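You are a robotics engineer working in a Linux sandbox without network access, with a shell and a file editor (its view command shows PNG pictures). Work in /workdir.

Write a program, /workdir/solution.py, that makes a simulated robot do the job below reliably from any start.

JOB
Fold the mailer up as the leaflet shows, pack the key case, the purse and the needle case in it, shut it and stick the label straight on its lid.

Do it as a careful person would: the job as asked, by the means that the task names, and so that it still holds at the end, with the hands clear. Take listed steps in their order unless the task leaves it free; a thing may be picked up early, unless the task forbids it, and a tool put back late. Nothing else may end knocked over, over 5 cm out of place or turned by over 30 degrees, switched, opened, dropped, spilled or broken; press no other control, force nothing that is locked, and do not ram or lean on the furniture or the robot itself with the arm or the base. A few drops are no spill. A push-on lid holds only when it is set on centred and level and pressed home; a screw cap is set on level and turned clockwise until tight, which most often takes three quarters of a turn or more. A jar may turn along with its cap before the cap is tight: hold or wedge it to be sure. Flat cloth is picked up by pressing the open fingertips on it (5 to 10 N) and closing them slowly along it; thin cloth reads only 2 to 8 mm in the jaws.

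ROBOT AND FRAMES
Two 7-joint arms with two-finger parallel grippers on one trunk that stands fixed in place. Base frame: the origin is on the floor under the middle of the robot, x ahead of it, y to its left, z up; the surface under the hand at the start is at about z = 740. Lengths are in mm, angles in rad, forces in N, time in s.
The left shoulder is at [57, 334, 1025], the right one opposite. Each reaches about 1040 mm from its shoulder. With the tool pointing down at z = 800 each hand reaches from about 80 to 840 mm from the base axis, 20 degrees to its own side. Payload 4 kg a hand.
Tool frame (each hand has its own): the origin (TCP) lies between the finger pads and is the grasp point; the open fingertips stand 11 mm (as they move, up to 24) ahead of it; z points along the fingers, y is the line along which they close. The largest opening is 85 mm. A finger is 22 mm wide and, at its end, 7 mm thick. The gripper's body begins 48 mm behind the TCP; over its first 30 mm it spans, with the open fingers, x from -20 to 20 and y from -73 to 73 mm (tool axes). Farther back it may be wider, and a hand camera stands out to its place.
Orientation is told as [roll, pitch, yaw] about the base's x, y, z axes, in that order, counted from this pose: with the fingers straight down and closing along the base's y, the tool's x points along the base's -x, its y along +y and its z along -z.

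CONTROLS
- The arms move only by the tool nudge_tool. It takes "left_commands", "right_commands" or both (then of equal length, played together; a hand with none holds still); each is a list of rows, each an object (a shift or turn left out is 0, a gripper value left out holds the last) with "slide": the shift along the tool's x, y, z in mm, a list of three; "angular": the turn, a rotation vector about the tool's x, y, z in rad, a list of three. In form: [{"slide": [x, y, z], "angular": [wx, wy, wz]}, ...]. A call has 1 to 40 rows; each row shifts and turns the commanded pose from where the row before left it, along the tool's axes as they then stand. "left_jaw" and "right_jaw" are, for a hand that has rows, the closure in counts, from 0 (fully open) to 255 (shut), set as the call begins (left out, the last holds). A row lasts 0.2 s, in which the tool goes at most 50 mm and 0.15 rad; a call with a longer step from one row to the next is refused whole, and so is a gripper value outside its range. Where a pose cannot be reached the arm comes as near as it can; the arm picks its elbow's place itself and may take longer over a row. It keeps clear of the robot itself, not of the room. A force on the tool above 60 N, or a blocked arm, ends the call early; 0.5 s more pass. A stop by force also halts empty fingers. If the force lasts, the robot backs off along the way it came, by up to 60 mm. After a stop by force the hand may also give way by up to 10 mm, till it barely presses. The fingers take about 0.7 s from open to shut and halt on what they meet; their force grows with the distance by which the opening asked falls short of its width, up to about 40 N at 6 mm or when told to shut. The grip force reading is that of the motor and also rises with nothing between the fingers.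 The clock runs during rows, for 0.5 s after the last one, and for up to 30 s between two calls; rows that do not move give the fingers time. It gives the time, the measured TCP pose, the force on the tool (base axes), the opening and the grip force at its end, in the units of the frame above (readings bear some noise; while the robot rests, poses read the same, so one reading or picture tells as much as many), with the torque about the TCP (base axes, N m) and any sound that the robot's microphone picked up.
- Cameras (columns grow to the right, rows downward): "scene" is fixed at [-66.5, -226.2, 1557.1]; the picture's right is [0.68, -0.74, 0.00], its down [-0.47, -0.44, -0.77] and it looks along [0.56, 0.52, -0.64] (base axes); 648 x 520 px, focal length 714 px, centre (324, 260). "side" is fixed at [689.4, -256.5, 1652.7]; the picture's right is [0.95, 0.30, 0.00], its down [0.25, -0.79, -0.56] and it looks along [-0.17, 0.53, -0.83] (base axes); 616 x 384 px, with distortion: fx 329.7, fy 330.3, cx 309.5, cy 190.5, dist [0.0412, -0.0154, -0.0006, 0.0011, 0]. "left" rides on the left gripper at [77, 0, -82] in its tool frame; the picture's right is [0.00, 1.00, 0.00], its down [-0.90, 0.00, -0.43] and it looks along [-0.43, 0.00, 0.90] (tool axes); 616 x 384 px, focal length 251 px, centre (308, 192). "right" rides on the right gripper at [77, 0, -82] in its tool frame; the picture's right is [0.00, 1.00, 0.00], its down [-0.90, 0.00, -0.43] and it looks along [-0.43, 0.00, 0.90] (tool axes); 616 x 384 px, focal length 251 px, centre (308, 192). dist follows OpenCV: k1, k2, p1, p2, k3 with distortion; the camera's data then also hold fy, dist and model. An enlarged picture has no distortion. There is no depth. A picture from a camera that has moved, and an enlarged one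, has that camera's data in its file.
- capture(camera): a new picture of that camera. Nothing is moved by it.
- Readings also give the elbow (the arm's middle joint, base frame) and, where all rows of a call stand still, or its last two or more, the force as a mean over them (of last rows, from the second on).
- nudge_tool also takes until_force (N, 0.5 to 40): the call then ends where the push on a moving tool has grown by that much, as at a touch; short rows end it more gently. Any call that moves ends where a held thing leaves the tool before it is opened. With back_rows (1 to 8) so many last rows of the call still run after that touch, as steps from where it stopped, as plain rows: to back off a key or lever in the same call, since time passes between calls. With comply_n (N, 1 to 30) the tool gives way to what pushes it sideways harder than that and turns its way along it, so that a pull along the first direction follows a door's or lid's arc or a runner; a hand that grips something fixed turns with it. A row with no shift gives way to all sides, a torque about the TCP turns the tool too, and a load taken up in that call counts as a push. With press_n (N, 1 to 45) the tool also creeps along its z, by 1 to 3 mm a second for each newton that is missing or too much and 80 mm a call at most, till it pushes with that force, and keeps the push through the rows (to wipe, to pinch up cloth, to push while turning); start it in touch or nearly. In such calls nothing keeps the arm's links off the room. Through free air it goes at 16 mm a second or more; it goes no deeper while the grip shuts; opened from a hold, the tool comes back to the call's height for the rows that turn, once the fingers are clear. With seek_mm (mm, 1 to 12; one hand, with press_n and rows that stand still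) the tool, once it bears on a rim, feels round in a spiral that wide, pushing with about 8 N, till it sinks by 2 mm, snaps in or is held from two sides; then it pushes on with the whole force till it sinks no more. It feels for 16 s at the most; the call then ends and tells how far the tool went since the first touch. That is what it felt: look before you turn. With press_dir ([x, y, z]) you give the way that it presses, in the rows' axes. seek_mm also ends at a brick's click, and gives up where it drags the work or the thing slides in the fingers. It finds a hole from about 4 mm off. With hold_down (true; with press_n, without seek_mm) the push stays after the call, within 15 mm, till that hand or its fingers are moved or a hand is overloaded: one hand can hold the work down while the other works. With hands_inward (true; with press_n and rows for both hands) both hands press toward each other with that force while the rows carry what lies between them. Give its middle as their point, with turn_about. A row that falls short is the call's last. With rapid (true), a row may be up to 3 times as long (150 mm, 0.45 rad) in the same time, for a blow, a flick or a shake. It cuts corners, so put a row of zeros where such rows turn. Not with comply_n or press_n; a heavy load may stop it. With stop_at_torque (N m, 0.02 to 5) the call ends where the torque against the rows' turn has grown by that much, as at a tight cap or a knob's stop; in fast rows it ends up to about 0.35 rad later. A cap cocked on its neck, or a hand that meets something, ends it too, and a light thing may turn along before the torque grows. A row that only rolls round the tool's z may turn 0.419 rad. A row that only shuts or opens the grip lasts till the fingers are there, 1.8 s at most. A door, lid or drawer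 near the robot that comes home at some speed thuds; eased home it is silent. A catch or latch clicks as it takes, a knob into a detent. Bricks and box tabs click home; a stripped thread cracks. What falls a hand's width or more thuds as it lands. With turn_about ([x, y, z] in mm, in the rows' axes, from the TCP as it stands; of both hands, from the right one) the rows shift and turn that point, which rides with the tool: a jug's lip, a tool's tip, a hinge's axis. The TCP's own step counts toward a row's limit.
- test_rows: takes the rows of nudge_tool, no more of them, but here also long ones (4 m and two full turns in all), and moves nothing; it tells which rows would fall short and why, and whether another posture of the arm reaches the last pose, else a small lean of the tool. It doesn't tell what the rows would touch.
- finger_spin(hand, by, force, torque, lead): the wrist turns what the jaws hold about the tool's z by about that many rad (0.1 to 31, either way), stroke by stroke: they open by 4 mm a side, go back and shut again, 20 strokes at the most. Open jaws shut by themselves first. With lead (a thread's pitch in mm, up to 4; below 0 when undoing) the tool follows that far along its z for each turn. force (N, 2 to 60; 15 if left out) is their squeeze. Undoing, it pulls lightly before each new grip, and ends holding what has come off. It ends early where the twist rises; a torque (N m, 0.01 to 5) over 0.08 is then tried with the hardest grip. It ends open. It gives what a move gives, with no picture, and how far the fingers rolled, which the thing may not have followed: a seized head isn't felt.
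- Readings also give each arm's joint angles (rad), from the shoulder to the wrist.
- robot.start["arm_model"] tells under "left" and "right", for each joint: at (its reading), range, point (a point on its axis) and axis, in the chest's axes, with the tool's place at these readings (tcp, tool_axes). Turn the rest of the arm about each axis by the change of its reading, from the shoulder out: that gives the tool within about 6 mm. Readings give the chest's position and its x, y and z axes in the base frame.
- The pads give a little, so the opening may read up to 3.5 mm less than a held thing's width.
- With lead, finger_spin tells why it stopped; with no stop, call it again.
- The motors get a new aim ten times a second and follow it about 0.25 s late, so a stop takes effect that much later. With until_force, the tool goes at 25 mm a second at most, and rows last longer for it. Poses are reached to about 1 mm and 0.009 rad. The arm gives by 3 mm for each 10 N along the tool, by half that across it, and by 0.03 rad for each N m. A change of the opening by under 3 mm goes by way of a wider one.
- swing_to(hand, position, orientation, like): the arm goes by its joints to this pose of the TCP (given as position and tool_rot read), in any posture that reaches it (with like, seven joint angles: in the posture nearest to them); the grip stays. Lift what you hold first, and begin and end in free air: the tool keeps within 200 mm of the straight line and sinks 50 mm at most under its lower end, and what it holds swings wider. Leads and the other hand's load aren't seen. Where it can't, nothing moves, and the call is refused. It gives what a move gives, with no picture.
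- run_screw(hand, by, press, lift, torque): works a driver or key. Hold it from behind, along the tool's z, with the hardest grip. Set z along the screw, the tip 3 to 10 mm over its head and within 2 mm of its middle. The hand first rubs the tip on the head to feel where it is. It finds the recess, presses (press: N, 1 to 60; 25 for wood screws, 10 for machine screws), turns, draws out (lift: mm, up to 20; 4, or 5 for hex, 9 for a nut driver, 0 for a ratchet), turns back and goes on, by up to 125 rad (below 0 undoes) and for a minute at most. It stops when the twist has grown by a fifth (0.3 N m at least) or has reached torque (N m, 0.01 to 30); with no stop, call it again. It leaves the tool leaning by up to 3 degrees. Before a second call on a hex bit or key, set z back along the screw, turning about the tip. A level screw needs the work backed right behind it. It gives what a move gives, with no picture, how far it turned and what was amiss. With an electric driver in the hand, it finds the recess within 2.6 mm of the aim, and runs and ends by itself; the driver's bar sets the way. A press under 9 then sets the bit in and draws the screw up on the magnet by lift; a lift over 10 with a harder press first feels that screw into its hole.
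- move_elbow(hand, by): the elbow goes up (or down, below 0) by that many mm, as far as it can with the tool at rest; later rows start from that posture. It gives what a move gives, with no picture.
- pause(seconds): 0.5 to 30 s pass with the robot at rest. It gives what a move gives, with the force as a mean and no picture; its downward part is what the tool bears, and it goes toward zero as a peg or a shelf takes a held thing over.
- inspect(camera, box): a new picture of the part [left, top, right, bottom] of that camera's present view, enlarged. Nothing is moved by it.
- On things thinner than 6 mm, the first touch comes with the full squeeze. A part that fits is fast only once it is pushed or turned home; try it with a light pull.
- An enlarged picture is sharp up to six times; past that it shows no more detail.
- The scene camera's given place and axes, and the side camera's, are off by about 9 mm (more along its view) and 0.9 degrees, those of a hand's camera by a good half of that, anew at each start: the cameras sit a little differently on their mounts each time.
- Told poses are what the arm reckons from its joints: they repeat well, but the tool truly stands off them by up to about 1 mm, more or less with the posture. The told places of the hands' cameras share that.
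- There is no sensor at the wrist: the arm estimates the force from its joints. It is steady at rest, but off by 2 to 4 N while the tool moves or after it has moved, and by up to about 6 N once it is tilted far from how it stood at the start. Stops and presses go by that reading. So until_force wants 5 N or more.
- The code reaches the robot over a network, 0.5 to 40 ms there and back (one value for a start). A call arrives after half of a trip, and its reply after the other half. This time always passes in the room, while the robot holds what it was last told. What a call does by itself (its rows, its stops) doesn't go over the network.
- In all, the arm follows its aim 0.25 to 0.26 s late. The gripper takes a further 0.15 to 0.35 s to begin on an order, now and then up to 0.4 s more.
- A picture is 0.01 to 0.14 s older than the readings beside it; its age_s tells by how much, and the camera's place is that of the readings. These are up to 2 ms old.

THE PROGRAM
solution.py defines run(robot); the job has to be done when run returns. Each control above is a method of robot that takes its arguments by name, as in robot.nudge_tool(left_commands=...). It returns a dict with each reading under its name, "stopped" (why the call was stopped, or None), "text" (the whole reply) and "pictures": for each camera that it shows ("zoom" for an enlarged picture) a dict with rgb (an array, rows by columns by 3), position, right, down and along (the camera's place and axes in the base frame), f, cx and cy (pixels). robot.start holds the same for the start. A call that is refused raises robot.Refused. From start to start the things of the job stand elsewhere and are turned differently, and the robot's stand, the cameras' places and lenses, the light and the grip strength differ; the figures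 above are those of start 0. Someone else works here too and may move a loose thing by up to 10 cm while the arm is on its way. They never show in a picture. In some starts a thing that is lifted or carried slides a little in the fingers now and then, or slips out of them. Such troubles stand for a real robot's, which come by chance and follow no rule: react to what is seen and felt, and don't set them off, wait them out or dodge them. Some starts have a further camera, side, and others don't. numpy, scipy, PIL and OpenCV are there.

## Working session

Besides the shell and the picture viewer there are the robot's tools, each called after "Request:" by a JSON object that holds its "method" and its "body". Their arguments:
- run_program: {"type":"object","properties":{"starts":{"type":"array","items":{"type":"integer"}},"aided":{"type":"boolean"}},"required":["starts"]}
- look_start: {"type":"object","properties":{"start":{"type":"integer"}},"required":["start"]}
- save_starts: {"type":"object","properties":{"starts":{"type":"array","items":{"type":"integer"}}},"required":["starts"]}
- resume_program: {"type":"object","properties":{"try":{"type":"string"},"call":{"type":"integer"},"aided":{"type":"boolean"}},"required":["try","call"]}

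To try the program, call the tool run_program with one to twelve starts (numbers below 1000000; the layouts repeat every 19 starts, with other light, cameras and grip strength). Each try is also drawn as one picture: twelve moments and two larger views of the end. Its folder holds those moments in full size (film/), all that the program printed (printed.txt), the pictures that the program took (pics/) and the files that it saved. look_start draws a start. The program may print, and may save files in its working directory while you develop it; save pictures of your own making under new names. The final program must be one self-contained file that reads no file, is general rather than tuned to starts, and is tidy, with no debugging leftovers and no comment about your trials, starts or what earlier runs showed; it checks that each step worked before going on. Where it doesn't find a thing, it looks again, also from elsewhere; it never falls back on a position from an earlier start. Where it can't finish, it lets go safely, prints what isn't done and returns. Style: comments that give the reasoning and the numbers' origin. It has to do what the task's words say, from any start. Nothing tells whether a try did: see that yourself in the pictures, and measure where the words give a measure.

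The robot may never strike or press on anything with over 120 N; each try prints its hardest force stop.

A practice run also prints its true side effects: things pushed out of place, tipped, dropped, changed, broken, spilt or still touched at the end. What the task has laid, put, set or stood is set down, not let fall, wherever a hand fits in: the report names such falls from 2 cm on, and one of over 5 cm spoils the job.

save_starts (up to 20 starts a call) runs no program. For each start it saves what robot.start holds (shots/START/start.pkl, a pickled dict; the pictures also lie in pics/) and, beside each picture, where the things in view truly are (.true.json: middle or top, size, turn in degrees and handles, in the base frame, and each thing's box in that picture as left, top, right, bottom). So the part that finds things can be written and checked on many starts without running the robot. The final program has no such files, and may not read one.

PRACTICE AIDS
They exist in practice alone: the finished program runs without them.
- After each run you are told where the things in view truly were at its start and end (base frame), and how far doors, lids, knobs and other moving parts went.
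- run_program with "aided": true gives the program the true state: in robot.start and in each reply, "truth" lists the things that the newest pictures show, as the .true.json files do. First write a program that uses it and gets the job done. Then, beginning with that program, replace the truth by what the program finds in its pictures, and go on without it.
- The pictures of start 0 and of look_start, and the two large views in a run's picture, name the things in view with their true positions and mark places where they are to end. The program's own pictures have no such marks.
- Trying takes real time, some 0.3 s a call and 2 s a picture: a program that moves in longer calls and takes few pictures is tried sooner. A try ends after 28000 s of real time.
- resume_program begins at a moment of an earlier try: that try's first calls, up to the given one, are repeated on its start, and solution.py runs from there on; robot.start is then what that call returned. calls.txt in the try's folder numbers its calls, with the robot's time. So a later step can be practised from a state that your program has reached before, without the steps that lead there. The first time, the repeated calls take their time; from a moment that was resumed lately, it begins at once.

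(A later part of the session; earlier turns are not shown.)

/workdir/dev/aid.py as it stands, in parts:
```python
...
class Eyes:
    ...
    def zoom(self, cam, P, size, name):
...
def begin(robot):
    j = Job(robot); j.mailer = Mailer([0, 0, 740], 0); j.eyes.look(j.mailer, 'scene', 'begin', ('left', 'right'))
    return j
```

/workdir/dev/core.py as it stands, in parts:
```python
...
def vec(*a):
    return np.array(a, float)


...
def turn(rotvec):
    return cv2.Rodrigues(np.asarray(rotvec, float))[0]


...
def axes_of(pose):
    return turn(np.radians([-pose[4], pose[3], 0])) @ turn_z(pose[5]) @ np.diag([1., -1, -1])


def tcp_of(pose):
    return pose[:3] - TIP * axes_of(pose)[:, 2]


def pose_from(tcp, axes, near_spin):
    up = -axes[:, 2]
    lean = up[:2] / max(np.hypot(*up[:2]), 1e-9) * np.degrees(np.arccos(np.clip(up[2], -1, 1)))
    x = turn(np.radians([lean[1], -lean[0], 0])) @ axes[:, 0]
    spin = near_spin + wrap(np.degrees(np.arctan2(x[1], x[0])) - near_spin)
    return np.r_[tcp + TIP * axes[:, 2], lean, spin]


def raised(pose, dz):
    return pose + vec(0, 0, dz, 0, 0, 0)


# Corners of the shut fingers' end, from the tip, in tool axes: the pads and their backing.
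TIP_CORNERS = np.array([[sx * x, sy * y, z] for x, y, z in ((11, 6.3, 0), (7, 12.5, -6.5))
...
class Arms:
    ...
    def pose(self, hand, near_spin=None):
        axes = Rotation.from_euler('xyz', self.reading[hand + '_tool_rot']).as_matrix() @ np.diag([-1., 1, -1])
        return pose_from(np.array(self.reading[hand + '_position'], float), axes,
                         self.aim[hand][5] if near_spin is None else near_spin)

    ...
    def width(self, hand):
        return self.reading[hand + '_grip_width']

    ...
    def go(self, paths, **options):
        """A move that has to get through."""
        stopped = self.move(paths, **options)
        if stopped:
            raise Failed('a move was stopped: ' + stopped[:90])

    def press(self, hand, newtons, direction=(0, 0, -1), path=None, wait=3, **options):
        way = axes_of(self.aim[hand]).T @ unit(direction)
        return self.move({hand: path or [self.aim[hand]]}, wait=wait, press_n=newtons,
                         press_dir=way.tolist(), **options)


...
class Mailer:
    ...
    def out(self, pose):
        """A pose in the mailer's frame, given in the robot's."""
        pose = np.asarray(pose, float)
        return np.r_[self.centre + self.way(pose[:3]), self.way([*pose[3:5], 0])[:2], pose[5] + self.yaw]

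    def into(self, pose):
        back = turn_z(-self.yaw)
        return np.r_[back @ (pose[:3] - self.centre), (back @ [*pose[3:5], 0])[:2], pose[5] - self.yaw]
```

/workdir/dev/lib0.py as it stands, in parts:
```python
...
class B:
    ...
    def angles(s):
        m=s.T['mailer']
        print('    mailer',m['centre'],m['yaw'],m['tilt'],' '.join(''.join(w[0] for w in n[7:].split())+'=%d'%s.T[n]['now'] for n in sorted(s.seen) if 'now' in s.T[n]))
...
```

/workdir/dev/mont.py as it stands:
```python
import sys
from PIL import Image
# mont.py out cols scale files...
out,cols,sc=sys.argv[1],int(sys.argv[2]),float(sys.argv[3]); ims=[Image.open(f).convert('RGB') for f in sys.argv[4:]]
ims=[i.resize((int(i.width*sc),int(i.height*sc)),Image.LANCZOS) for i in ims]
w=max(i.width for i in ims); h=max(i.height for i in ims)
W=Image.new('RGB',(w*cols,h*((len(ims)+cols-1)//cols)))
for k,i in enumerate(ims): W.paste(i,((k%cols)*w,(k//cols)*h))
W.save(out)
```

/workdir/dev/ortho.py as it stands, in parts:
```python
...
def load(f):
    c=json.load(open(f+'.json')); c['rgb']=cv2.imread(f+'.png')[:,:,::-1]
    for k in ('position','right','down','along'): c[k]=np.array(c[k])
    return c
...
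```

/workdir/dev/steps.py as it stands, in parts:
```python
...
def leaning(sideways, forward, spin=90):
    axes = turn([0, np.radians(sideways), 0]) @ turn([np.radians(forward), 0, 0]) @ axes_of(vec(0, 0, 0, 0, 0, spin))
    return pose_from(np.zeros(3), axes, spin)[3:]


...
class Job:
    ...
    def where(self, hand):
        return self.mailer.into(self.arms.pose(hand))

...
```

```bash
cd /workdir; cat dev/steps.py; cat dev/aid.py; cat dev/mk.sh; ls runs
```

```text
def crease_moment(angle):
    return min(angle, 12 + 0.47 * (angle - 12))


def crease_angle(moment, rest=0.0):
    return max(rest + moment, 12 + (moment - 12) / 0.47)


def rest_after(angle):
    return max(0.0, 0.53 * (angle - 12))


def on_panel(angles, name, u, v, face=-1):
    axes, shift = panel_frames(angles)[name]
    return axes @ vec(u, v, face * CARD / 2) + shift, axes[:, 2]


def above(pose, z):
    return raised(pose, max(0.0, z - pose[2] - (TIP_CORNERS @ axes_of(pose).T)[:, 2].min()))


def leaning(sideways, forward, spin=90):
    axes = turn([0, np.radians(sideways), 0]) @ turn([np.radians(forward), 0, 0]) @ axes_of(vec(0, 0, 0, 0, 0, spin))
    return pose_from(np.zeros(3), axes, spin)[3:]


def finger_at(point, opening, hold, toward):
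    axes = axes_of(np.r_[0, 0, 0, hold])
    side = np.sign(axes[:, 1] @ toward)
    return np.r_[point - axes @ vec(0, side * opening / 2, -13 * (opening / 85) ** 2.2), hold]


def hook_path(s, v, steps):
    return [finger_at(vec(s * (98.2 + r * cosd(a)), v, 1.5 + r * sind(a)), 70, leaning(s * 45, 0), (s, 0, 0)) for r, a in steps]


def roll_pose(s, curl, opening):
    lean = np.interp(curl, (45, 90, 120, 155), (50, 30, 15, 0))
    crease = vec(98.2 - 6.8 * sind(curl / 2), 70.6 + 6.8 * cosd(curl / 2)) + 1.5 * vec(cosd(curl), sind(curl))
    u = 100.2 - opening * cosd(lean)
    z = crease[1] + (crease[0] - u) * cosd(curl) / sind(curl) if curl < 160 else 0
    return finger_at(vec(s * u, 0, max(z, 33)), opening, leaning(s * lean, np.interp(lean, (30, 50), (20, 8))), (-s, 0, 0))


HOLD_IN = {'left': (-42, -5, 3, -15, 0, 180), 'right': (42, -5, 3, 15, 0, 0)}
HOLD_B = (50, -20, 7, 45, -12, 270)
OTHER = {'left': 'right', 'right': 'left'}
FRONT = {'left': 258.0, 'right': 270.0}


class Job:
    def __init__(self, robot):
        self.arms = Arms(robot)
        self.eyes = Eyes(robot, self.arms)
        self.mailer = None
        self.holder = None

    def go(self, hand, path, opening=None, free=False, **options):
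        jaws = None if opening is None else {hand: opening}
        (self.arms.move if free else self.arms.go)({hand: [self.mailer.out(p) for p in path]}, jaws=jaws, **options)
        self.follow_holder()

    def where(self, hand):
        return self.mailer.into(self.arms.pose(hand))

    def follow_holder(self):
        if self.holder:
            hand, was = self.holder
            now = self.arms.pose(hand)[:2]
            self.mailer.centre[:2] += now - was
            self.holder = hand, now

    def hold(self, hand, pose, opening=0, newtons=32):
        pose = np.asarray(pose, float)
        self.go(hand, [raised(pose, 130), raised(pose, 5)], opening)
        self.arms.press(hand, newtons, hold_down=True)
        self.holder = hand, self.arms.pose(hand)[:2]

    def park(self, hand, spin=None):
        here = self.mailer.into(self.arms.aim[hand])
        place = vec(SIDE[hand] * 240, -10, 170, SIDE[hand] * 10, 0, here[5])
        self.go(hand, [raised(here, max(0, 130 - here[2])), place], speed=240)
        if spin is not None:
            self.go(hand, [np.r_[place[:5], spin]], spin_rate=110)

    def let_go(self):
        hand, _ = self.holder
        self.holder = None
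        self.arms.aim[hand] = self.arms.pose(hand)
        here = self.where(hand)
        self.go(hand, [raised(here, 25)], speed=60, wait=1)
        self.go(hand, [raised(here, 130)])

    def drag(self, centre, yaw):
        m = self.mailer
        pose = vec(0, 0, -8, 0, 0, 90)
        self.go('left', [raised(pose, 130), raised(pose, 6)], 85)
        self.arms.press('left', 12)
        start = m.into(self.arms.aim['left'])
        self.arms.press('left', 12, path=[Mailer([*centre, 740], yaw).out(start)], speed=60, spin_rate=15)
        self.arms.go({'left': [raised(self.arms.aim['left'], 130)]})
        self.eyes.look(m, 'left', 'dragged')

    def prise(self, hand, edge, inward, radius, hold, height=38):
        m, arms = self.mailer, self.arms
        edge, inward = vec(*edge, 0), vec(*inward, 0)

        def at(z, bite):
            back = radius - np.sqrt(radius ** 2 - max(z, 0) ** 2)
            return touching(edge + (back + bite) * inward + vec(0, 0, z - 1), inward, hold, True)
        self.go(hand, [at(0, -7) + vec(0, 0, 15, 0, 0, 0), raised(at(0, -7), 4), at(0, -7)], speed=60, wait=2, loaded=True)
        idle = arms.force(hand)
        push = lambda: (idle - arms.force(hand)) @ m.way(inward)
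        bite = 7.0
        self.go(hand, [at(0, bite)], speed=30, wait=2, loaded=True)
        log = [push()]
        for rise in (np.arange(1, 13), np.arange(14, height + 1, 2)):
            bite += np.clip((13 - push()) * 0.6, -1, 4)
            self.go(hand, [at(z, bite) for z in rise], speed=30, loaded=True)
            log += [push()]
        print('prise', np.array(log), round(bite, 1))
        caught = push() > 4
        self.go(hand, [at(height, -5), raised(at(0, -12), height - 10)], speed=60)
        return caught

    def overfold(self, name, e, u, hold, top=146):
        m = self.mailer

        def push(a):
            if a <= 90:
                p, _ = on_panel({name: a}, name, u, e * 130.3)
                return touching(vec(p[0], p[1] - e * 3, max(2, p[2] - 20 + a / 12)), (0, -e, 0), hold(a))
            return touching(*on_panel({name: a}, name, u, e * (61.4 + 57)), hold(a))
        a0 = m.angles[name]
        first = push(a0) + vec(0, e * 14, 0, 0, 0, 0)
        yield first
        self.go('left', [push(a) for a in np.r_[np.arange(a0, top - 3, 6), top]], speed=50, loaded=True)
        self.arms.note(self.arms.robot.pause(seconds=8))
        self.eyes.look(m, 'left', 'over', ('right',))
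        self.go('left', [push(a) for a in (120, 100, 85, 70, 60)], speed=100)

    def front_wall(self):
        m, arms = self.mailer, self.arms
        hold = (0, 0, 90)
        self.hold('right', (0, 28, 7, 40, 0, 90))
        self.go('left', [(-25, -150, 130, *hold)], 0)
        self.eyes.look(m, 'left', 'held')
        self.prise('left', (-25, -130.5), (0, 1), 69, hold)
        self.eyes.look(m, 'left', 'lifted')
        for first in self.overfold('front', -1, -25, lambda a: hold):
            self.go('left', [first])
        self.go('left', [raised(self.where('left'), 100)])
        self.eyes.look(m, 'left', 'front done')
        self.let_go()

    def back_wall(self):
        m, arms = self.mailer, self.arms
        look = lambda t: self.eyes.look(m, 'left', t, ('right',))
        self.hold('right', (0, 155, 7, 25, -28, 90))
        u = 0
        self.go('left', [(-200, 100, 150, 0, 0, 90), (u, 200, 100, 0, 0, 90), (u, 325, 30, 0, -5, 90)], 0)
        look('held')
        self.prise('left', (u, 311.5), (0, -1), 62, (0, -5, 90))
        look('prised')
        assert m.angles['flap'] > 10
        self.go('left', [(u, 290, 70, 0, 0, 90), (u, 275, 70, 0, 0, 180)], 85)
        f0 = m.angles['flap']

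        def hooked(f, lead):
            z = max(6, 62 * sind(f) - 14)
            return (u, 249.6 + 62 * cosd(f) + 1.5 * sind(f) - lead - 42.5, z - 11, 0, 0, 180)
        self.go('left', [raised(vec(*hooked(f0, -8)), 30), hooked(f0, -8), hooked(f0, 4)], speed=50, loaded=True)
        self.go('left', [hooked(f, 4) for f in np.arange(f0, 66, 5)], speed=25, loaded=True)
        look('hooked')
        grip = vec(u, 250, 38, 0, 0, 180)
        arms.move({'left': [m.out(grip)]}, speed=45, jaws={'left': 0}, wait=4, loaded=True)
        print(arms.width('left'))
        look('pinched')
        self.let_go()
        self.hold('right', HOLD_B)
        pull = lambda a: vec(u, 61.4 + 189 * cosd(a), 38 + 189 * sind(a), 0, -max(0, a - 90) / 2, 180)
        for part in ((0, 10, 20, 30), (40, 50, 60), (70, 80, 90), (100, 108, 116)):
            self.go('left', [pull(a) for a in part], speed=80, loaded=True)
            look('pull %d' % part[-1])
        arms.note(arms.robot.pause(seconds=6))
        self.go('left', [pull(a) for a in (108, 100, 90, 80, 72)], speed=120, loaded=True)
        self.go('left', [pull(72)], 85, wait=3)
        self.go('left', [raised(pull(72), 40), (30, 255, 245, 0, -12, 90)])
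        look('pulled')
        self.back_over()

    def back_over(self):
        m = self.mailer
        look = lambda t: self.eyes.look(m, 'right', t)
        self.let_go()
        self.hold('right', (205, 10, -8, 25, 0, 180), 85)
        look('held')
        u = 30
        push = lambda a: touching(*on_panel({'back': a}, 'back', u, 61.4 + 55), (0, np.interp(a, (80, 135), (28, 6)), 90))
        self.go('left', [(u, 275, 160, 0, -3, 90), (u, 275, 40, 0, 0, 90), (u, 230, 35, 0, 12, 90), (u, 200, 35, 0, 20, 90)], 0)
        self.go('left', [(u, 170, 40, 0, 26, 90), (u, 140, 45, 0, 30, 90), push(75)], speed=80)
        look('75')
        self.go('left', [push(a) for a in (85, 95, 105, 115)], speed=50, loaded=True)
        look('115')
        self.go('left', [push(a) for a in (125, 133, 140, 147, 153)], speed=50, loaded=True)
        self.arms.note(self.arms.robot.pause(seconds=8))
        look('147')
        self.go('left', [push(a) for a in (130, 115, 100, 85, 75)] + [(u, 160, 60, 0, 5, 90)], speed=100)
        self.go('left', [(u, 180, 230, 0, 0, 90)])
        look('back done')
        self.let_go()

    def ear(self, side, end, top=150):
        m, s, e = self.mailer, SIDE[side], (-1 if end == 'front' else 1)
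        name = f'{side} {end} ear'
        look = lambda t: self.eyes.look(m, side, t)
        wall = m.angles[end]

        def push(b):
            f = np.clip((b - 30) / 70, 0, 1)
            hold = (s * (48 - 15 * f), -10 - 10 * f, FRONT[side]) if end == 'back' else (s * 48, 0, FRONT[side])
            return above(touching(*on_panel({end: wall, name: b}, name, s * (95 + 44), e * (61.4 + 17)), hold), 9)
        b0 = m.angles[name]
        first = push(b0) + vec(0, e * 20, 0, 0, 0, 0)
        away = first + vec(s * 80, 0, 40, 0, 0, 0)
        self.go(side, [raised(away, 100), away, first], 0)
        self.go(side, [push(b) for b in np.r_[np.arange(b0, top, 12), top]], speed=60, loaded=True)
        self.arms.note(self.arms.robot.pause(seconds=7))
        self.go(side, [push(b) for b in (125, 105, 85, 65)] + [push(65) + vec(s * 70, 0, 50, 0, 0, 0)], speed=100)
        look(name)

    def ears(self, side):
        other = OTHER[side]
        self.park(side, FRONT[side])
        self.park(other, HOLD_IN[other][5])
        self.hold(other, HOLD_IN[other])
        self.ear(side, 'back')
        self.ear(side, 'front')

    def true_wall(self, side, end, angle):
        m, s, e = self.mailer, SIDE[side], (-1 if end == 'front' else 1)
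        push = lambda a: touching(*on_panel({end: a}, end, s * 76, e * (61.4 + 48)), (s * 52, 22 if e > 0 else -6, FRONT[side]))
        first = push(62)
        away = first + vec(s * 100, 0, 20, 0, 0, 0)
        self.go(side, [away, first])
        self.go(side, [push(80), push(angle)], speed=40, loaded=True, wait=1)
        self.eyes.look(m, side, 'true ' + end, (OTHER[side],))
        self.go(side, [first, away], speed=150)

    def side_wall(self, side, v=0):
        m, s, arms = self.mailer, SIDE[side], self.arms
        look = lambda t: self.eyes.look(m, side, t)
        self.park(side, 90)
        self.go(side, [(s * 255, v, 60, 0, 0, 90)], 0)
        look('before')
        self.prise(side, (s * 242, v), (-s, 0), 72, (0, 0, 90), 50)
        look('prised')
        enter = hook_path(s, v, [(152, 1.8), (134, 2.2)])
        self.go(side, [raised(enter[0], 30), enter[0]], 70, speed=100)
        self.go(side, [enter[1]] + hook_path(s, v, [(130, 10), (128, 20), (126, 35)]), speed=50, loaded=True)
        look('hooked')
        self.go(side, hook_path(s, v, [(112, 45), (100, 58), (100, 70), (100, 80), (100, 89)]), speed=60, loaded=True, wait=10)
        look('outer up')
        self.go(side, hook_path(s, v, [(100, 75), (100, 60), (105, 40), (165, 33), (200, 20)]), speed=120)
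        look('outer free')
        self.roll(side)

    def roll(self, side):
        m, s, arms = self.mailer, SIDE[side], self.arms
        look = lambda t: self.eyes.look(m, side, t)
        under = lambda r, a: finger_at(vec(s * (98.2 + r * cosd(a)), 0, 1.5 + r * sind(a)), 55, leaning(s * 50, 0), (-s, 0, 0))
        self.go(side, [under(165, 22), under(110, 33)], 55)
        self.go(side, [under(105, a) for a in (45, 60, 75, 88)], speed=70, loaded=True)
        look('under')
        self.go(side, [roll_pose(s, c, 55) for c in (45, 55, 65, 75, 85, 95, 105, 115, 123, 130)], speed=40, spin_rate=25, loaded=True)
        look('curl')
        for c, w in ((141, 42), (153, 30), (168, 18), (180, 12)):
            self.go(side, [raised(roll_pose(s, c, w), 0)], w, speed=12, spin_rate=10, loaded=True, wait=1)
        look('w%.1f' % arms.width(side))
        self.go(side, [raised(roll_pose(s, 180, 12), -15)], speed=40, loaded=True)
        for n in (15, 28):
            arms.press(side, n, wait=6)
            look('press %d' % n)
        self.go(side, [raised(self.where(side), -3)], 0, wait=2, loaded=True)
        look('pinch w%.1f' % arms.width(side))
        self.go(side, [m.into(arms.aim[side])], 24, wait=2)
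        look('open')
        self.go(side, [raised(roll_pose(s, 180, 10), 90)], speed=80)
        self.eyes.look(m, side, 'done', ('scene',))


from PIL import Image
import time
np.set_printoptions(precision=1, suppress=True, linewidth=170)
TRUE = {n: 'mailer ' + {'front': 'front wall', 'back': 'back wall', 'flap': 'tuck flap'}.get(n, n.replace('outer', 'outer wall').replace('inner', 'inner wall').replace('top', 'wall top').replace('wing', 'lid wing')) for n in PANELS}


class Eyes:
    def __init__(self, robot, arms):
        self.robot, self.arms, self.T, self.n, self.t0 = robot, arms, {}, 0, time.time()
        self.take(robot.start)
        self.shown = {}

    def take(self, r):
        t = r.get('truth') or []
        for x in (t['things'] if isinstance(t, dict) else t):
            self.T[x['name']] = x

    def look(self, m, cam, tag='', more=()):
        for c in (cam, *more):
            r = self.robot.capture(camera=c); self.take(r)
            Image.fromarray(r['pictures'][c]['rgb']).save('v%02d_%s_%s.png' % (self.n, tag.replace(' ', '_'), c))
        self.n += 1
        t = self.T['mailer']
        was = m.centre[:2].copy()
        m.centre[:2] = t['centre'][:2]; m.yaw = t['yaw']
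        for n in m.angles:
            if TRUE[n] in self.T: m.angles[n] = self.T[TRUE[n]]['now']
        ch = {n: a for n, a in m.angles.items() if abs(a - self.shown.get(n, 0)) > 1.2}
        self.shown.update(ch)
        w = [h for h in HANDS if h == cam] or ['left']
        print('%-11s t%.0f c%s y%d%s' % (tag, self.arms.reading['t'], m.centre[:2].astype(int), m.yaw, ' tilt%d' % t['tilt'] if t['tilt'] else ''), 'p', m.into(self.arms.pose(w[0]))[:3].round().astype(int), 'F', (turn_z(-m.yaw) @ self.arms.force(w[0])).round().astype(int),
              ' '.join('%s=%.0f' % (''.join(w[0] for w in n.split()) if ' ' in n else n, a) for n, a in ch.items()), *self.arms.heard)
        self.arms.heard.clear()

    def zoom(self, cam, P, size, name):
        if not hasattr(self, cam) or cam in HANDS: setattr(self, cam, self.robot.capture(camera=cam)['pictures'][cam])
        c = getattr(self, cam); d = np.array(P) - c['position']; z = d @ c['along']
        x, y = c['cx'] + c['f'] * (d @ c['right']) / z, c['cy'] + c['f'] * (d @ c['down']) / z
        w = c['f'] * size / z / 2; H, W = c['rgb'].shape[:2]; h = w * H / W
        r = self.robot.inspect(camera=cam, box=[int(v) for v in (max(0, x - w), max(0, y - h), min(W, x + w), min(H, y + h))]); self.take(r)
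        Image.fromarray(r['pictures']['zoom']['rgb']).save(name + '.png')


def begin(robot):
    j = Job(robot); j.mailer = Mailer([0, 0, 740], 0); j.eyes.look(j.mailer, 'scene', 'begin', ('left', 'right'))
    return j
#!/bin/bash
cd /workdir; cat dev/core.py dev/steps.py dev/aid.py - > solution.py
002_start2
003_start12
004_start12
005_start12
006_start12
007_start12
008_start12
009_start12
010_start12
011_start12
012_start12
013_start12
014_start12
015_start12
016_start12
017_start12
018_start12
019_start12
020_start12
021_start12
022_start12
023_start12
024_start12
025_start12
026_start12
027_start12
028_start12
029_start12
030_start12
031_start12
032_start12
033_start12
034_start12
```

```bash
cd /workdir; ls runs/034_start12 runs/033_start12 runs/032_start12; cat runs/034_start12/printed.txt; cat runs/033_start12/printed.txt; tail -40 solution.py
```

```text
runs/032_start12:
b.png
calls.txt
film
film.png
pics
printed.txt
solution.py
v00_begin_left.png
v00_begin_right.png
v00_begin_scene.png
v01_held_right.png
v02_75_right.png
v03_115_right.png
v04_147_right.png
v05_back_done_right.png
v06_left_back_ear_left.png
v07_left_front_ear_left.png
v08_right_back_ear_right.png
v09_right_front_ear_right.png
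v10_true_front_left.png
v10_true_front_right.png
v11_true_back_left.png
v11_true_back_right.png
v12_trued_left.png
v12_trued_right.png
v12_trued_scene.png
v13_before_right.png
v14_prised_right.png
v15_hooked_right.png
v16_outer_up_right.png
v17_outer_free_right.png
v18_under_right.png
v19_curl_right.png
v20_w12.9_right.png
v21_press_15_right.png
v22_press_28_right.png
v23_pinch_w9.2_right.png
v24_open_right.png
v25_done_right.png
v25_done_scene.png

runs/033_start12:
calls.txt
film
film.png
pics
printed.txt
solution.py
v00_begin_left.png
v00_begin_right.png
v00_begin_scene.png
v01_w13.9_right.png
v02_press_20_right.png
v03_press_32_right.png
v04_press_45_right.png
v05_eased_right.png
v06_w13.3_right.png
v07_press_20_right.png
v08_press_32_right.png
v09_press_45_right.png
v10_eased_right.png
v11_open_right.png

runs/034_start12:
calls.txt
film
film.png
pics
printed.txt
solution.py
v00_begin_left.png
v00_begin_right.png
v00_begin_scene.png
v01_light_right.png
v02_down_16_right.png
v03_down_11_right.png
v04_down_6_right.png
v05_w_3_right.png
v06_w_9_right.png
v07_open_right.png
v08_up_right.png
begin       t476 c[462 268] y-92 p [-42  -3   5] F [ 0 -2 31] front=88 back=86 lfe=86 lbe=86 ro=90 rt=48 ri=125 rbe=90
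light       t481 c[462 268] y-92 p [95  4 21] F [ 0 -1 -1] rt=58 ri=122
      [90.4, 57.8, 121.7] 9.2 39.6 [ 95.4   3.6  21.4   0.  -29.6  90.3]
   STOP stopped in row 2 (right hand): the held thing left the tool; the commanded pose is now the measured one
down 16     t483 c[462 268] y-92 p [95  5 21] F [ 3 -3  6] rt=59 ri=120
      [90.4, 59.3, 120.3] 9.2 14.3 [ 95.4   4.7  20.9   0.2 -29.8  90.2]
down 11     t485 c[462 268] y-92 p [95  5 21] F [ 5 -5 13] 
      [90.4, 60.2, 119.4] 9.2 13.8 [ 95.5   4.8  20.7  -0.2 -30.2  90.1]
down 6      t487 c[462 268] y-92 p [96  6 18] F [ 6 -6 18] rt=61 ri=119
      [90.4, 60.6, 119.0] 9.2 14.4 [ 95.6   5.7  18.4  -0.1 -30.4  89.9]
w 3         t489 c[462 268] y-92 p [96  6 18] F [ 6 -5 18] 
      [90.3, 60.9, 118.7] 9.2 22.7 [ 95.6   5.7  18.3  -0.1 -30.3  89.9]
w 9         t492 c[462 268] y-92 p [95  6 18] F [ 3 -1  0] rt=57 ri=121
      [90.4, 57.4, 120.8] 10.5 1.1 [ 95.1   5.9  18.4   0.2 -30.1  90. ]
open        t493 c[462 268] y-92 p [96  6 19] F [2 1 1] rt=55 ri=118
      [90.3, 54.9, 118.1] 22.8 0.4 [ 95.7   5.9  18.6  -0.1 -30.1  90.1]
up          t495 c[462 268] y-92 p [96  6 27] F [ 0 -1 -2] rt=51 ri=121
      [90.1, 51.0, 120.8] 22.8 0.9 [ 95.7   6.1  26.7   0.  -30.1  90.2]
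begin       t476 c[462 268] y-92 p [-42  -3   5] F [ 0 -2 31] front=88 back=86 lfe=86 lbe=86 ro=90 rt=48 ri=125 rfe=90 rbe=90
w13.9       t479 c[462 268] y-92 p [93  5 24] F [-1 -3  4] 
press 20    t482 c[462 268] y-92 p [93  6 17] F [ 3 -4 20] rt=70 ri=105
[ 93.1   6.1  17.4   0.3 -31.3  90.1]
press 32    t484 c[462 268] y-92 p [93  6 17] F [ 7 -7 32] 
[ 92.9   6.2  17.    0.5 -31.1  90.1]
press 45    t487 c[462 268] y-92 p [93  6 17] F [ 10 -10  44] 
[ 92.7   6.4  16.8   0.8 -30.9  90. ]
eased       t489 c[462 268] y-92 p [91  7 17] F [ 6 -6 34] rt=69 ri=106
w13.3       t490 c[462 268] y-92 p [94 14 24] F [-4  8 22] 
press 20    t493 c[462 268] y-92 p [94 14 25] F [-3  5 20] 
[ 94.   14.3  25.   -0.2 -39.8  90. ]
press 32    t496 c[462 268] y-92 p [94 14 25] F [-1  4 31] 
[ 94.   14.1  24.8  -0.2 -39.8  89.9]
press 45    t499 c[462 268] y-92 p [94 14 25] F [ 3  0 45] 
[ 93.9  14.   24.5  -0.1 -39.7  89.7]
eased       t501 c[462 268] y-92 p [94 14 25] F [ 0  3 36] 
open        t502 c[462 268] y-92 p [94 14 25] F [-2  5 27] 
        for n in m.angles:
            if TRUE[n] in self.T: m.angles[n] = self.T[TRUE[n]]['now']
        ch = {n: a for n, a in m.angles.items() if abs(a - self.shown.get(n, 0)) > 1.2}
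        self.shown.update(ch)
        w = [h for h in HANDS if h == cam] or ['left']
        print('%-11s t%.0f c%s y%d%s' % (tag, self.arms.reading['t'], m.centre[:2].astype(int), m.yaw, ' tilt%d' % t['tilt'] if t['tilt'] else ''), 'p', m.into(self.arms.pose(w[0]))[:3].round().astype(int), 'F', (turn_z(-m.yaw) @ self.arms.force(w[0])).round().astype(int),
              ' '.join('%s=%.0f' % (''.join(w[0] for w in n.split()) if ' ' in n else n, a) for n, a in ch.items()), *self.arms.heard)
        self.arms.heard.clear()

    def zoom(self, cam, P, size, name):
        if not hasattr(self, cam) or cam in HANDS: setattr(self, cam, self.robot.capture(camera=cam)['pictures'][cam])
        c = getattr(self, cam); d = np.array(P) - c['position']; z = d @ c['along']
        x, y = c['cx'] + c['f'] * (d @ c['right']) / z, c['cy'] + c['f'] * (d @ c['down']) / z
        w = c['f'] * size / z / 2; H, W = c['rgb'].shape[:2]; h = w * H / W
        r = self.robot.inspect(camera=cam, box=[int(v) for v in (max(0, x - w), max(0, y - h), min(W, x + w), min(H, y + h))]); self.take(r)
        Image.fromarray(r['pictures']['zoom']['rgb']).save(name + '.png')


def begin(robot):
    j = Job(robot); j.mailer = Mailer([0, 0, 740], 0); j.eyes.look(j.mailer, 'scene', 'begin', ('left', 'right'))
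    return j
def run(robot):
    j=begin(robot); m=j.mailer; arms=j.arms
    j.arms.aim['right']=j.arms.pose('right',0); j.arms.aim['left']=j.arms.pose('left',90)
    def look(t):
        j.eyes.look(m,'right',t); print('     ',[m.angles['right '+n] for n in('outer','top','inner')],arms.width('right'),arms.reading['right_grasp_force'],j.where('right'))
    p=j.where('right')
    q=np.r_[95,6,21,leaning(0,30)]
    j.go('right',[q],13,speed=30,spin_rate=15,loaded=True,free=True)
    j.go('right',[q],9,wait=3,loaded=True,free=True); look('light')
    z=21
    for dz in (5,5,5):
        z-=dz; j.go('right',[raised(q,z-21)],speed=10,wait=2,loaded=True,free=True); look('down %d'%z)
    if m.angles['right top']<80:
        for w in (3,9.5):
            j.go('right',[raised(q,z-21)],w,wait=3,loaded=True,free=True); look('w %d'%w)
    j.go('right',[raised(q,z-21)],22,wait=3,loaded=True,free=True); look('open')
    j.go('right',[raised(q,5)],speed=30,wait=3,free=True); look('up')
    if m.angles['right top']>75:
        j.go('right',[raised(q,90)],speed=80); look('done')
```

```bash
cd /workdir; python3 -c "
import json
t=json.load(open('shots/12/pics/000_scene.true.json'))
ts=t['things'] if isinstance(t,dict) else t
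for x in ts: print(json.dumps(x)[:420])
"; ls runs/002_start2
```

```text
{"name": "mailer", "centre": [516.0, 251.0, 741.0], "size": [196.0, 123.0, 3.0], "yaw": -89.0, "tilt": 0, "foot_top_z": [740.0, 743.0], "box": [254, 265, 339, 354]}
{"name": "key case", "centre": [454.0, 633.0, 748.0], "size": [95.0, 48.0, 17.0], "yaw": 70.0, "tilt": 0, "foot_top_z": [740.0, 757.0], "box": [274, 155, 312, 189]}
{"name": "mailer inside", "top": [520.0, 251.0, 743.0], "size": [152.0, 96.0], "yaw": -89.0}
{"name": "purse", "centre": [682.0, 603.0, 749.0], "size": [76.0, 52.0, 18.0], "yaw": 159.0, "tilt": 0, "foot_top_z": [740.0, 758.0], "box": [379, 172, 418, 198]}
{"name": "needle case", "centre": [645.0, 478.0, 748.0], "size": [70.0, 40.0, 16.0], "yaw": 106.0, "tilt": 0, "foot_top_z": [740.0, 756.0], "box": [366, 207, 393, 238]}
{"name": "label", "centre": [651.0, 0.0, 815.0], "size": [92.0, 92.0, 0.0], "yaw": -75.0, "tilt": 0, "foot_top_z": [814.0, 816.0], "box": [333, 383, 417, 455]}
{"name": "mailer right front ear", "centre": [425.0, 126.0, 741.0], "handles": [[429.0, 104.0, 741.0]], "moves": "turns", "axis": [-1.0, -0.02, 0.0], "pivot": [422.0, 153.0, 741.0], "now": -0.0, "shut_open": [90.0, 0.0], "box": [211, 346, 253, 378]}
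{"name": "mailer left inner wall", "centre": [511.0, 459.0, 741.0], "handles": [[511.0, 485.0, 741.0]], "moves": "turns", "axis": [1.0, 0.02, 0.0], "pivot": [512.0, 425.0, 741.0], "now": 0.0, "shut_open": [90.0, 0.0], "box": [279, 215, 340, 240]}
{"name": "mailer right wall top", "centre": [521.0, 80.0, 741.0], "moves": "turns", "axis": [-1.0, -0.02, 0.0], "pivot": [520.0, 83.0, 741.0], "now": 0.0, "shut_open": [90.0, 0.0], "box": [249, 386, 327, 394]}
{"name": "mailer right inner wall", "centre": [521.0, 43.0, 741.0], "handles": [[522.0, 16.0, 741.0]], "moves": "turns", "axis": [-1.0, -0.02, 0.0], "pivot": [521.0, 77.0, 741.0], "now": 0.0, "shut_open": [90.0, 0.0], "box": [243, 390, 326, 437]}
{"name": "mailer right outer wall", "centre": [520.0, 118.0, 741.0], "moves": "turns", "axis": [-1.0, -0.02, 0.0], "pivot": [519.0, 152.0, 741.0], "now": 0.0, "shut_open": [90.0, 0.0], "box": [247, 350, 332, 392]}
{"name": "mailer left wall top", "centre": [512.0, 421.0, 741.0], "moves": "turns", "axis": [1.0, 0.02, 0.0], "pivot": [512.0, 418.0, 741.0], "now": 0.0, "shut_open": [90.0, 0.0], "box": [278, 237, 339, 242]}
{"name": "mailer front wall", "centre": [421.0, 248.0, 741.0], "moves": "turns", "axis": [-0.02, 1.0, 0.0], "pivot": [455.0, 249.0, 741.0], "now": 0.0, "shut_open": [90.0, 0.0], "box": [213, 264, 271, 349]}
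{"name": "mailer left outer wall", "centre": [513.0, 384.0, 741.0], "moves": "turns", "axis": [1.0, 0.02, 0.0], "pivot": [514.0, 349.0, 741.0], "now": 0.0, "shut_open": [90.0, 0.0], "box": [272, 239, 341, 267]}
{"name": "mailer left front ear", "centre": [419.0, 371.0, 741.0], "handles": [[422.0, 393.0, 741.0]], "moves": "turns", "axis": [1.0, 0.02, 0.0], "pivot": [417.0, 343.0, 741.0], "now": -0.0, "shut_open": [90.0, 0.0], "box": [236, 244, 274, 266]}
{"name": "mailer left back ear", "centre": [608.0, 375.0, 741.0], "handles": [[604.0, 397.0, 741.0]], "moves": "turns", "axis": [1.0, 0.02, 0.0], "pivot": [611.0, 348.0, 741.0], "now": 0.0, "shut_open": [90.0, 0.0], "box": [340, 248, 375, 270]}
blank.png
calls.txt
feeder.png
film
film.png
grip.png
leaf_a.png
leaf_b.png
leaf_c.png
leaf_d.png
pics
printed.txt
solution.py
```

```bash
cd /workdir; python3 dev/mont.py tmp/a.png 2 1.3 runs/032_start12/v25_done_right.png runs/033_start12/v04_press_45_right.png runs/034_start12/v04_down_6_right.png runs/034_start12/v08_up_right.png; ls runs/031_start12 runs/030_start12; cat runs/031_start12/printed.txt | tail -30
```

```text
runs/030_start12:
calls.txt
film
film.png
pics
printed.txt
solution.py
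v00_begin_left.png
v00_begin_right.png
v00_begin_scene.png

runs/031_start12:
calls.txt
film
film.png
pics
printed.txt
solution.py
v00_begin_left.png
v00_begin_right.png
v00_begin_scene.png
v01_loose_w15.0_right.png
v02_press_10_right.png
v03_press_18_right.png
v04_press_28_right.png
v05_pinch_w9.2_right.png
v06_open_right.png
v07_done_right.png
begin       t482 c[463 268] y-91 p [-42  -4   5] F [ 1  0 33] front=84 back=80 lfe=88 lbe=87 ro=90 rt=54 ri=124 rbe=90
loose w15.0 t484 c[463 268] y-91 p [92 -1 33] F [-4  0  1] back=81 rt=48
[-0.9 -1.2 32.8]
press 10    t487 c[463 268] y-91 p [94  1 14] F [-1  0  1] rt=53 ri=122
press 18    t489 c[463 268] y-91 p [93  1 10] F [ 2 -2 17] back=82 rt=62 ri=114
press 28    t492 c[463 268] y-91 p [92  1  9] F [ 5 -6 28] rt=70 ri=106
pinch w9.2  t493 c[463 268] y-91 p [95  1  9] F [ 8 -7 33] ri=110
open        t496 c[463 268] y-91 p [95  1 10] F [1 0 1] rt=64
done        t499 c[463 268] y-91 p [94 -3 97] F [ 2  0 -2] ro=51 rt=39 ri=73 rfe=88
```

View /workdir/tmp/a.png

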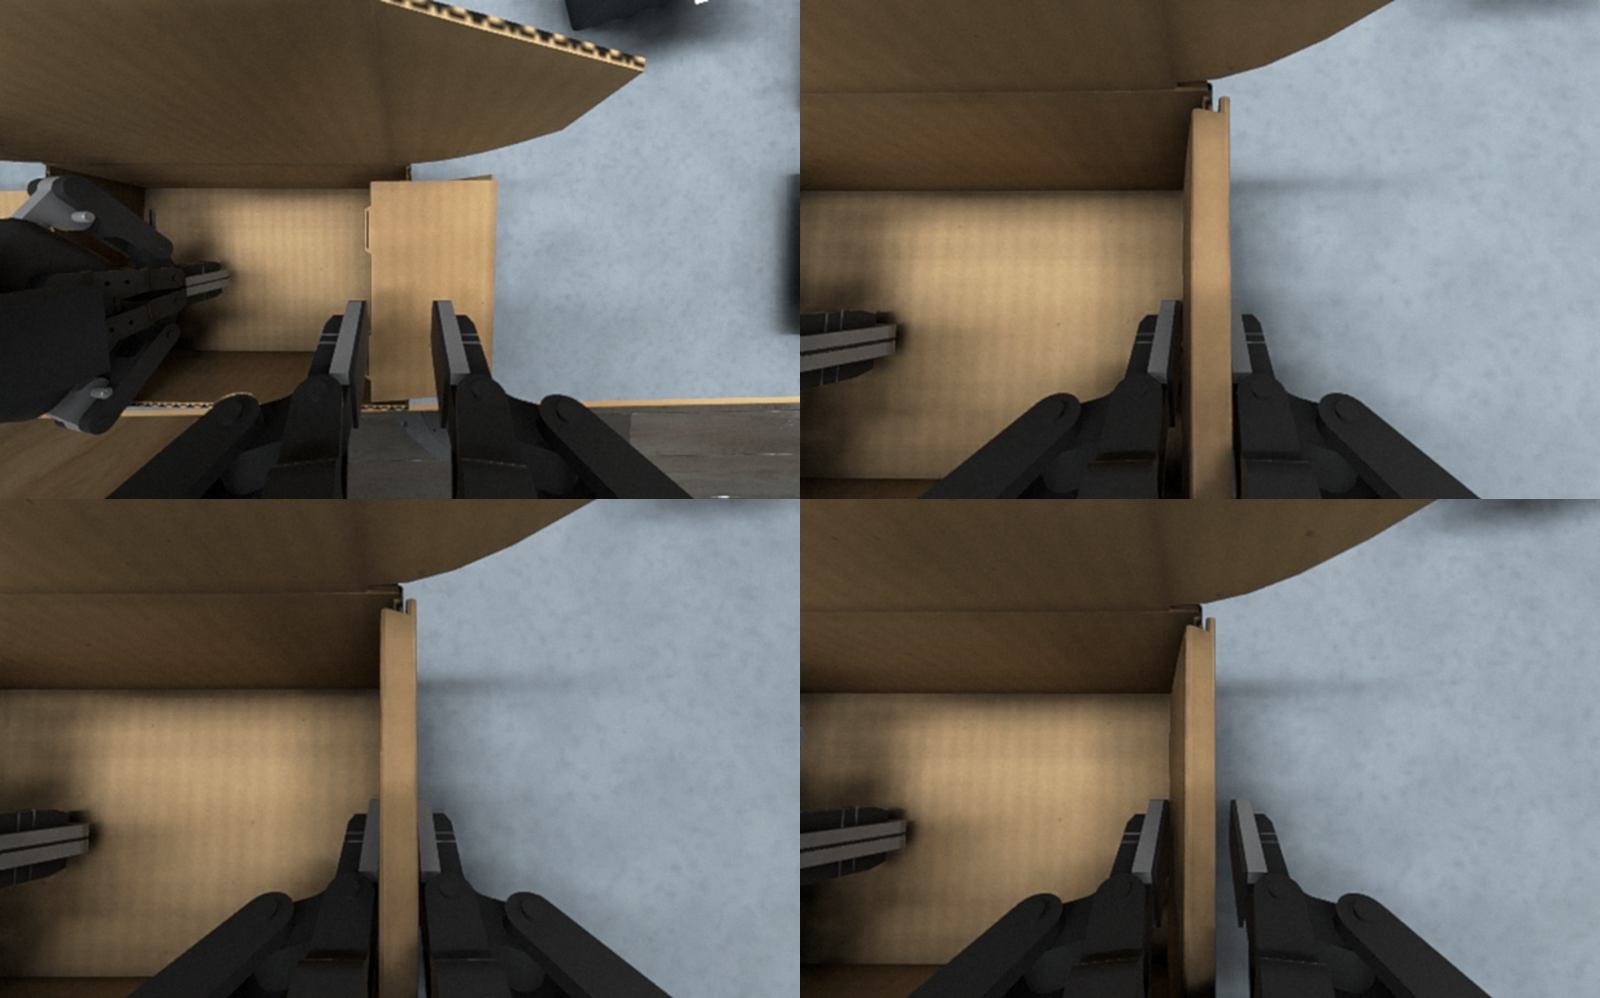

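```bash
cd /workdir; cat >> dev/core.py <<'EOF'
EOF
python3 - <<'EOF'
s=open('dev/core.py').read()
s=s.replace('''# Corners of the shut''','''def swung(pose, pivot, degrees):
    """The pose turned about a point by a rotation vector."""
    rotation = turn(np.radians(degrees))
    return pose_from(pivot + rotation @ (tcp_of(pose) - pivot), rotation @ axes_of(pose), pose[5])


# Corners of the shut''')
open('dev/core.py','w').write(s)
EOF
dev/mk.sh <<'EOF'
def run(robot):
    j=begin(robot); m=j.mailer; arms=j.arms
    j.arms.aim['right']=j.arms.pose('right',0); j.arms.aim['left']=j.arms.pose('left',90)
    def look(t):
        j.eyes.look(m,'right',t); print('     ',[m.angles['right '+n] for n in('outer','top','inner')],arms.width('right'),j.where('right'))
    q=np.r_[94,6,23,leaning(0,30)]
    j.go('right',[q],speed=30,spin_rate=15,loaded=True,free=True)
    arms.press('right',12,wait=4); look('12')
    for a in (3,2):
        p=j.where('right')
        arms.press('right',12,path=[m.out(swung(p,vec(94,0,74),(0,-a,0)))],spin_rate=5,wait=2); look('swung')
    for n in (25,35,45):
        arms.press('right',n,wait=5); look('p%d'%n)
    if m.angles['right top']<78:
        p=j.where('right')
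        arms.press('right',45,path=[m.out(swung(p,vec(94,0,74),(0,-3,0)))],spin_rate=5,wait=2); look('swung')
    p=j.where('right')
    j.go('right',[raised(p,8)],22,speed=30,wait=3,free=True); look('up')
    j.go('right',[raised(q,90)],speed=80); look('done')
EOF
```

```text
(no output)
```

Request:
{"method": "resume_program", "body": {"try": "032_start12", "call": 240, "aided": true}}

```text
start 12: the program ran to its end; ended at 496 s after 23 calls; force stops 0; side effects: or box is still touched; picture: runs/035_start12/film.png
truly, at the start (base frame, mm): mailer middle [516.0, 251.0, 741.0], turned -89.0 degrees; key case middle [454.0, 633.0, 748.0], turned 70.0 degrees; mailer inside top [520.0, 251.0, 743.0], turned -89.0 degrees; purse middle [682.0, 603.0, 749.0], turned 159.0 degrees; needle case middle [645.0, 478.0, 748.0], turned 106.0 degrees; label middle [651.0, 0.0, 815.0], turned -75.0 degrees; mailer right front ear middle [425.0, 126.0, 741.0], turned to -0.0 degrees (shut 90.0, open 0.0); mailer left inner wall middle [511.0, 459.0, 741.0], turned to 0.0 degrees (shut 90.0, open 0.0); mailer right wall top middle [521.0, 80.0, 741.0], turned to 0.0 degrees (shut 90.0, open 0.0); mailer right inner wall middle [521.0, 43.0, 741.0], turned to 0.0 degrees (shut 90.0, open 0.0); mailer right outer wall middle [520.0, 118.0, 741.0], turned to 0.0 degrees (shut 90.0, open 0.0); mailer left wall top middle [512.0, 421.0, 741.0], turned to 0.0 degrees (shut 90.0, open 0.0); mailer front wall middle [421.0, 248.0, 741.0], turned to 0.0 degrees (shut 90.0, open 0.0); mailer left outer wall middle [513.0, 384.0, 741.0], turned to 0.0 degrees (shut 90.0, open 0.0); mailer left front ear middle [419.0, 371.0, 741.0], turned to -0.0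 degrees (shut 90.0, open 0.0); mailer left back ear middle [608.0, 375.0, 741.0], turned to 0.0 degrees (shut 90.0, open 0.0)
truly, at the end (base frame, mm): mailer middle [463.0, 268.0, 741.0], turned -92.0 degrees; key case middle [454.0, 633.0, 748.0], turned 70.0 degrees; mailer inside top [467.0, 268.0, 743.0], turned -92.0 degrees; purse middle [682.0, 603.0, 749.0], turned 159.0 degrees; needle case middle [645.0, 478.0, 748.0], turned 106.0 degrees; label middle [650.0, 0.0, 815.0], turned -75.0 degrees; mailer right inner wall middle [459.0, 160.0, 810.0], turned to 77.8 degrees (shut 90.0, open 0.0); mailer left front ear middle [431.0, 366.0, 776.0], turned to 86.2 degrees (shut 90.0, open 0.0); mailer left back ear middle [502.0, 363.0, 777.0], turned to 86.5 degrees (shut 90.0, open 0.0); mailer right wall top middle [458.0, 127.0, 799.0], turned to 38.2 degrees (shut 90.0, open 0.0); mailer front wall middle [400.0, 270.0, 776.0], turned to 87.9 degrees (shut 90.0, open 0.0); mailer right lid wing middle [529.0, 153.0, 871.0], turned to 0.3 degrees (shut 90.0, open 0.0); mailer back wall middle [527.0, 266.0, 776.0], turned to 85.9 degrees (shut 90.0, open 0.0); mailer right outer wall middle [459.0, 148.0, 769.0], turned to 51.7 degrees (shut 90.0, open 0.0); mailer right back ear middle [496.0, 171.0, 777.0], turned to 87.7 degrees (shut 90.0, open 0.0); mailer left outer wall middle [467.0, 401.0, 742.0], turned to 0.0 degrees (shut 90.0, open 0.0)
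truly, parts that move: mailer right front ear turns from 90 (shut) to 0 (open) degrees: -0 at the start, -0 to -0 on the way, -0 at the end; mailer left inner wall turns from 90 (shut) to 0 (open) degrees: 0 at the start, 0 to 0 on the way, 0 at the end; mailer right wall top turns from 90 (shut) to 0 (open) degrees: 0 at the start, 0 to 68.9 on the way, 38.2 at the end; mailer right inner wall turns from 90 (shut) to 0 (open) degrees: 0 at the start, 0 to 126 on the way, 77.8 at the end; mailer right outer wall turns from 90 (shut) to 0 (open) degrees: 0 at the start, 0 to 90.4 on the way, 51.7 at the end; mailer left wall top turns from 90 (shut) to 0 (open) degrees: 0 at the start, 0 to 0 on the way, 0 at the end; mailer front wall turns from 90 (shut) to 0 (open) degrees: 0 at the start, 0 to 88 on the way, 87.9 at the end; mailer left outer wall turns from 90 (shut) to 0 (open) degrees: 0 at the start, 0 to 0 on the way, 0 at the end
begin       t476 c[462 268] y-92 p [-42  -3   5] F [ 0 -2 31] front=88 back=86 lfe=86 lbe=86 ro=90 rt=48 ri=125 rbe=90
   STOP stopped in row 4 (right hand): the held thing left the tool; the commanded pose is now the measured one
12          t481 c[462 268] y-92 p [94  6 18] F [ 6 -5 13] rt=56 ri=120
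      [90.3, 56.2, 119.6] 13.3 [ 93.5   5.5  17.8   0.2 -29.9  90.1]
swung       t483 c[462 268] y-92 p [95  5 17] F [ 4 -4 12] rt=69 ri=109
      [90.4, 68.7, 109.1] 12.2 [ 94.8   5.5  16.6  -1.8 -29.7  91.1]
swung       t485 c[462 268] y-92 p [96  6 17] F [ 4 -4 12] 
      [90.4, 68.7, 109.6] 12.9 [ 95.6   5.6  16.7  -2.8 -29.7  91.5]
p25         t487 c[462 268] y-92 p [95  6 16] F [ 8 -7 26] 
      [90.4, 68.8, 109.5] 12.9 [ 95.3   5.6  16.1  -2.7 -29.5  91.7]
p35         t489 c[462 268] y-92 p [95  5 16] F [10 -9 34] 
      [90.4, 68.9, 109.5] 12.9 [ 95.1   5.3  15.7  -2.6 -29.1  91.6]
p45         t491 c[462 268] y-92 p [95  5 15] F [ 12 -12  45] 
      [90.4, 68.9, 109.4] 12.2 [ 94.6   5.4  15.3  -2.4 -28.9  91.6]
swung       t492 c[462 268] y-92 p [96  6 15] F [ 13 -10  47] 
      [90.4, 68.9, 109.5] 13.6 [ 95.7   5.6  15.4  -3.8 -28.9  92.5]
up          t494 c[463 268] y-92 p [97  5 16] F [ 7 -7 33] 
      [90.4, 68.8, 109.6] 22.4 [ 97.3   5.5  15.9  -5.4 -29.3  92.6]
done        t496 c[463 268] y-92 p [97  5 90] F [ 1  0 -2] ro=52 rt=38 ri=78 rbe=88
      [51.7, 38.2, 77.8] 22.4 [ 96.5   4.8  89.9  -1.7 -30.7  89.5]
```

```bash
cd /workdir; dev/mk.sh <<'EOF'
def run(robot):
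    j=begin(robot); m=j.mailer; arms=j.arms
    j.arms.aim['right']=j.arms.pose('right',0); j.arms.aim['left']=j.arms.pose('left',90)
    def look(t):
        j.eyes.look(m,'right',t); print('     ',[m.angles['right '+n] for n in('outer','top','inner')],arms.width('right'),j.where('right'))
        j.eyes.zoom('left',m.out(vec(90,-33,5,0,0,0))[:3],90,'z%02d'%j.eyes.n)
    look('start')
    q=np.r_[94,6,23,leaning(0,30)]
    j.go('right',[q],speed=30,spin_rate=15,loaded=True,free=True)
    arms.press('right',6,wait=4); look('6')
    p=j.where('right')
    j.go('right',[swung(p,vec(94,0,74),(0,-7,0))],spin_rate=5,wait=2,loaded=True,free=True); look('swung')
    for n in (15,30,45):
        arms.press('right',n,wait=5); look('p%d'%n)
    j.go('right',[m.into(arms.aim['right'])],0,wait=3,free=True,loaded=True); look('pinch')
    j.go('right',[m.into(arms.aim['right'])],13,wait=3,free=True,loaded=True); look('loose')
    arms.press('right',45,wait=5); look('p45')
EOF
```

```text
(no output)
```

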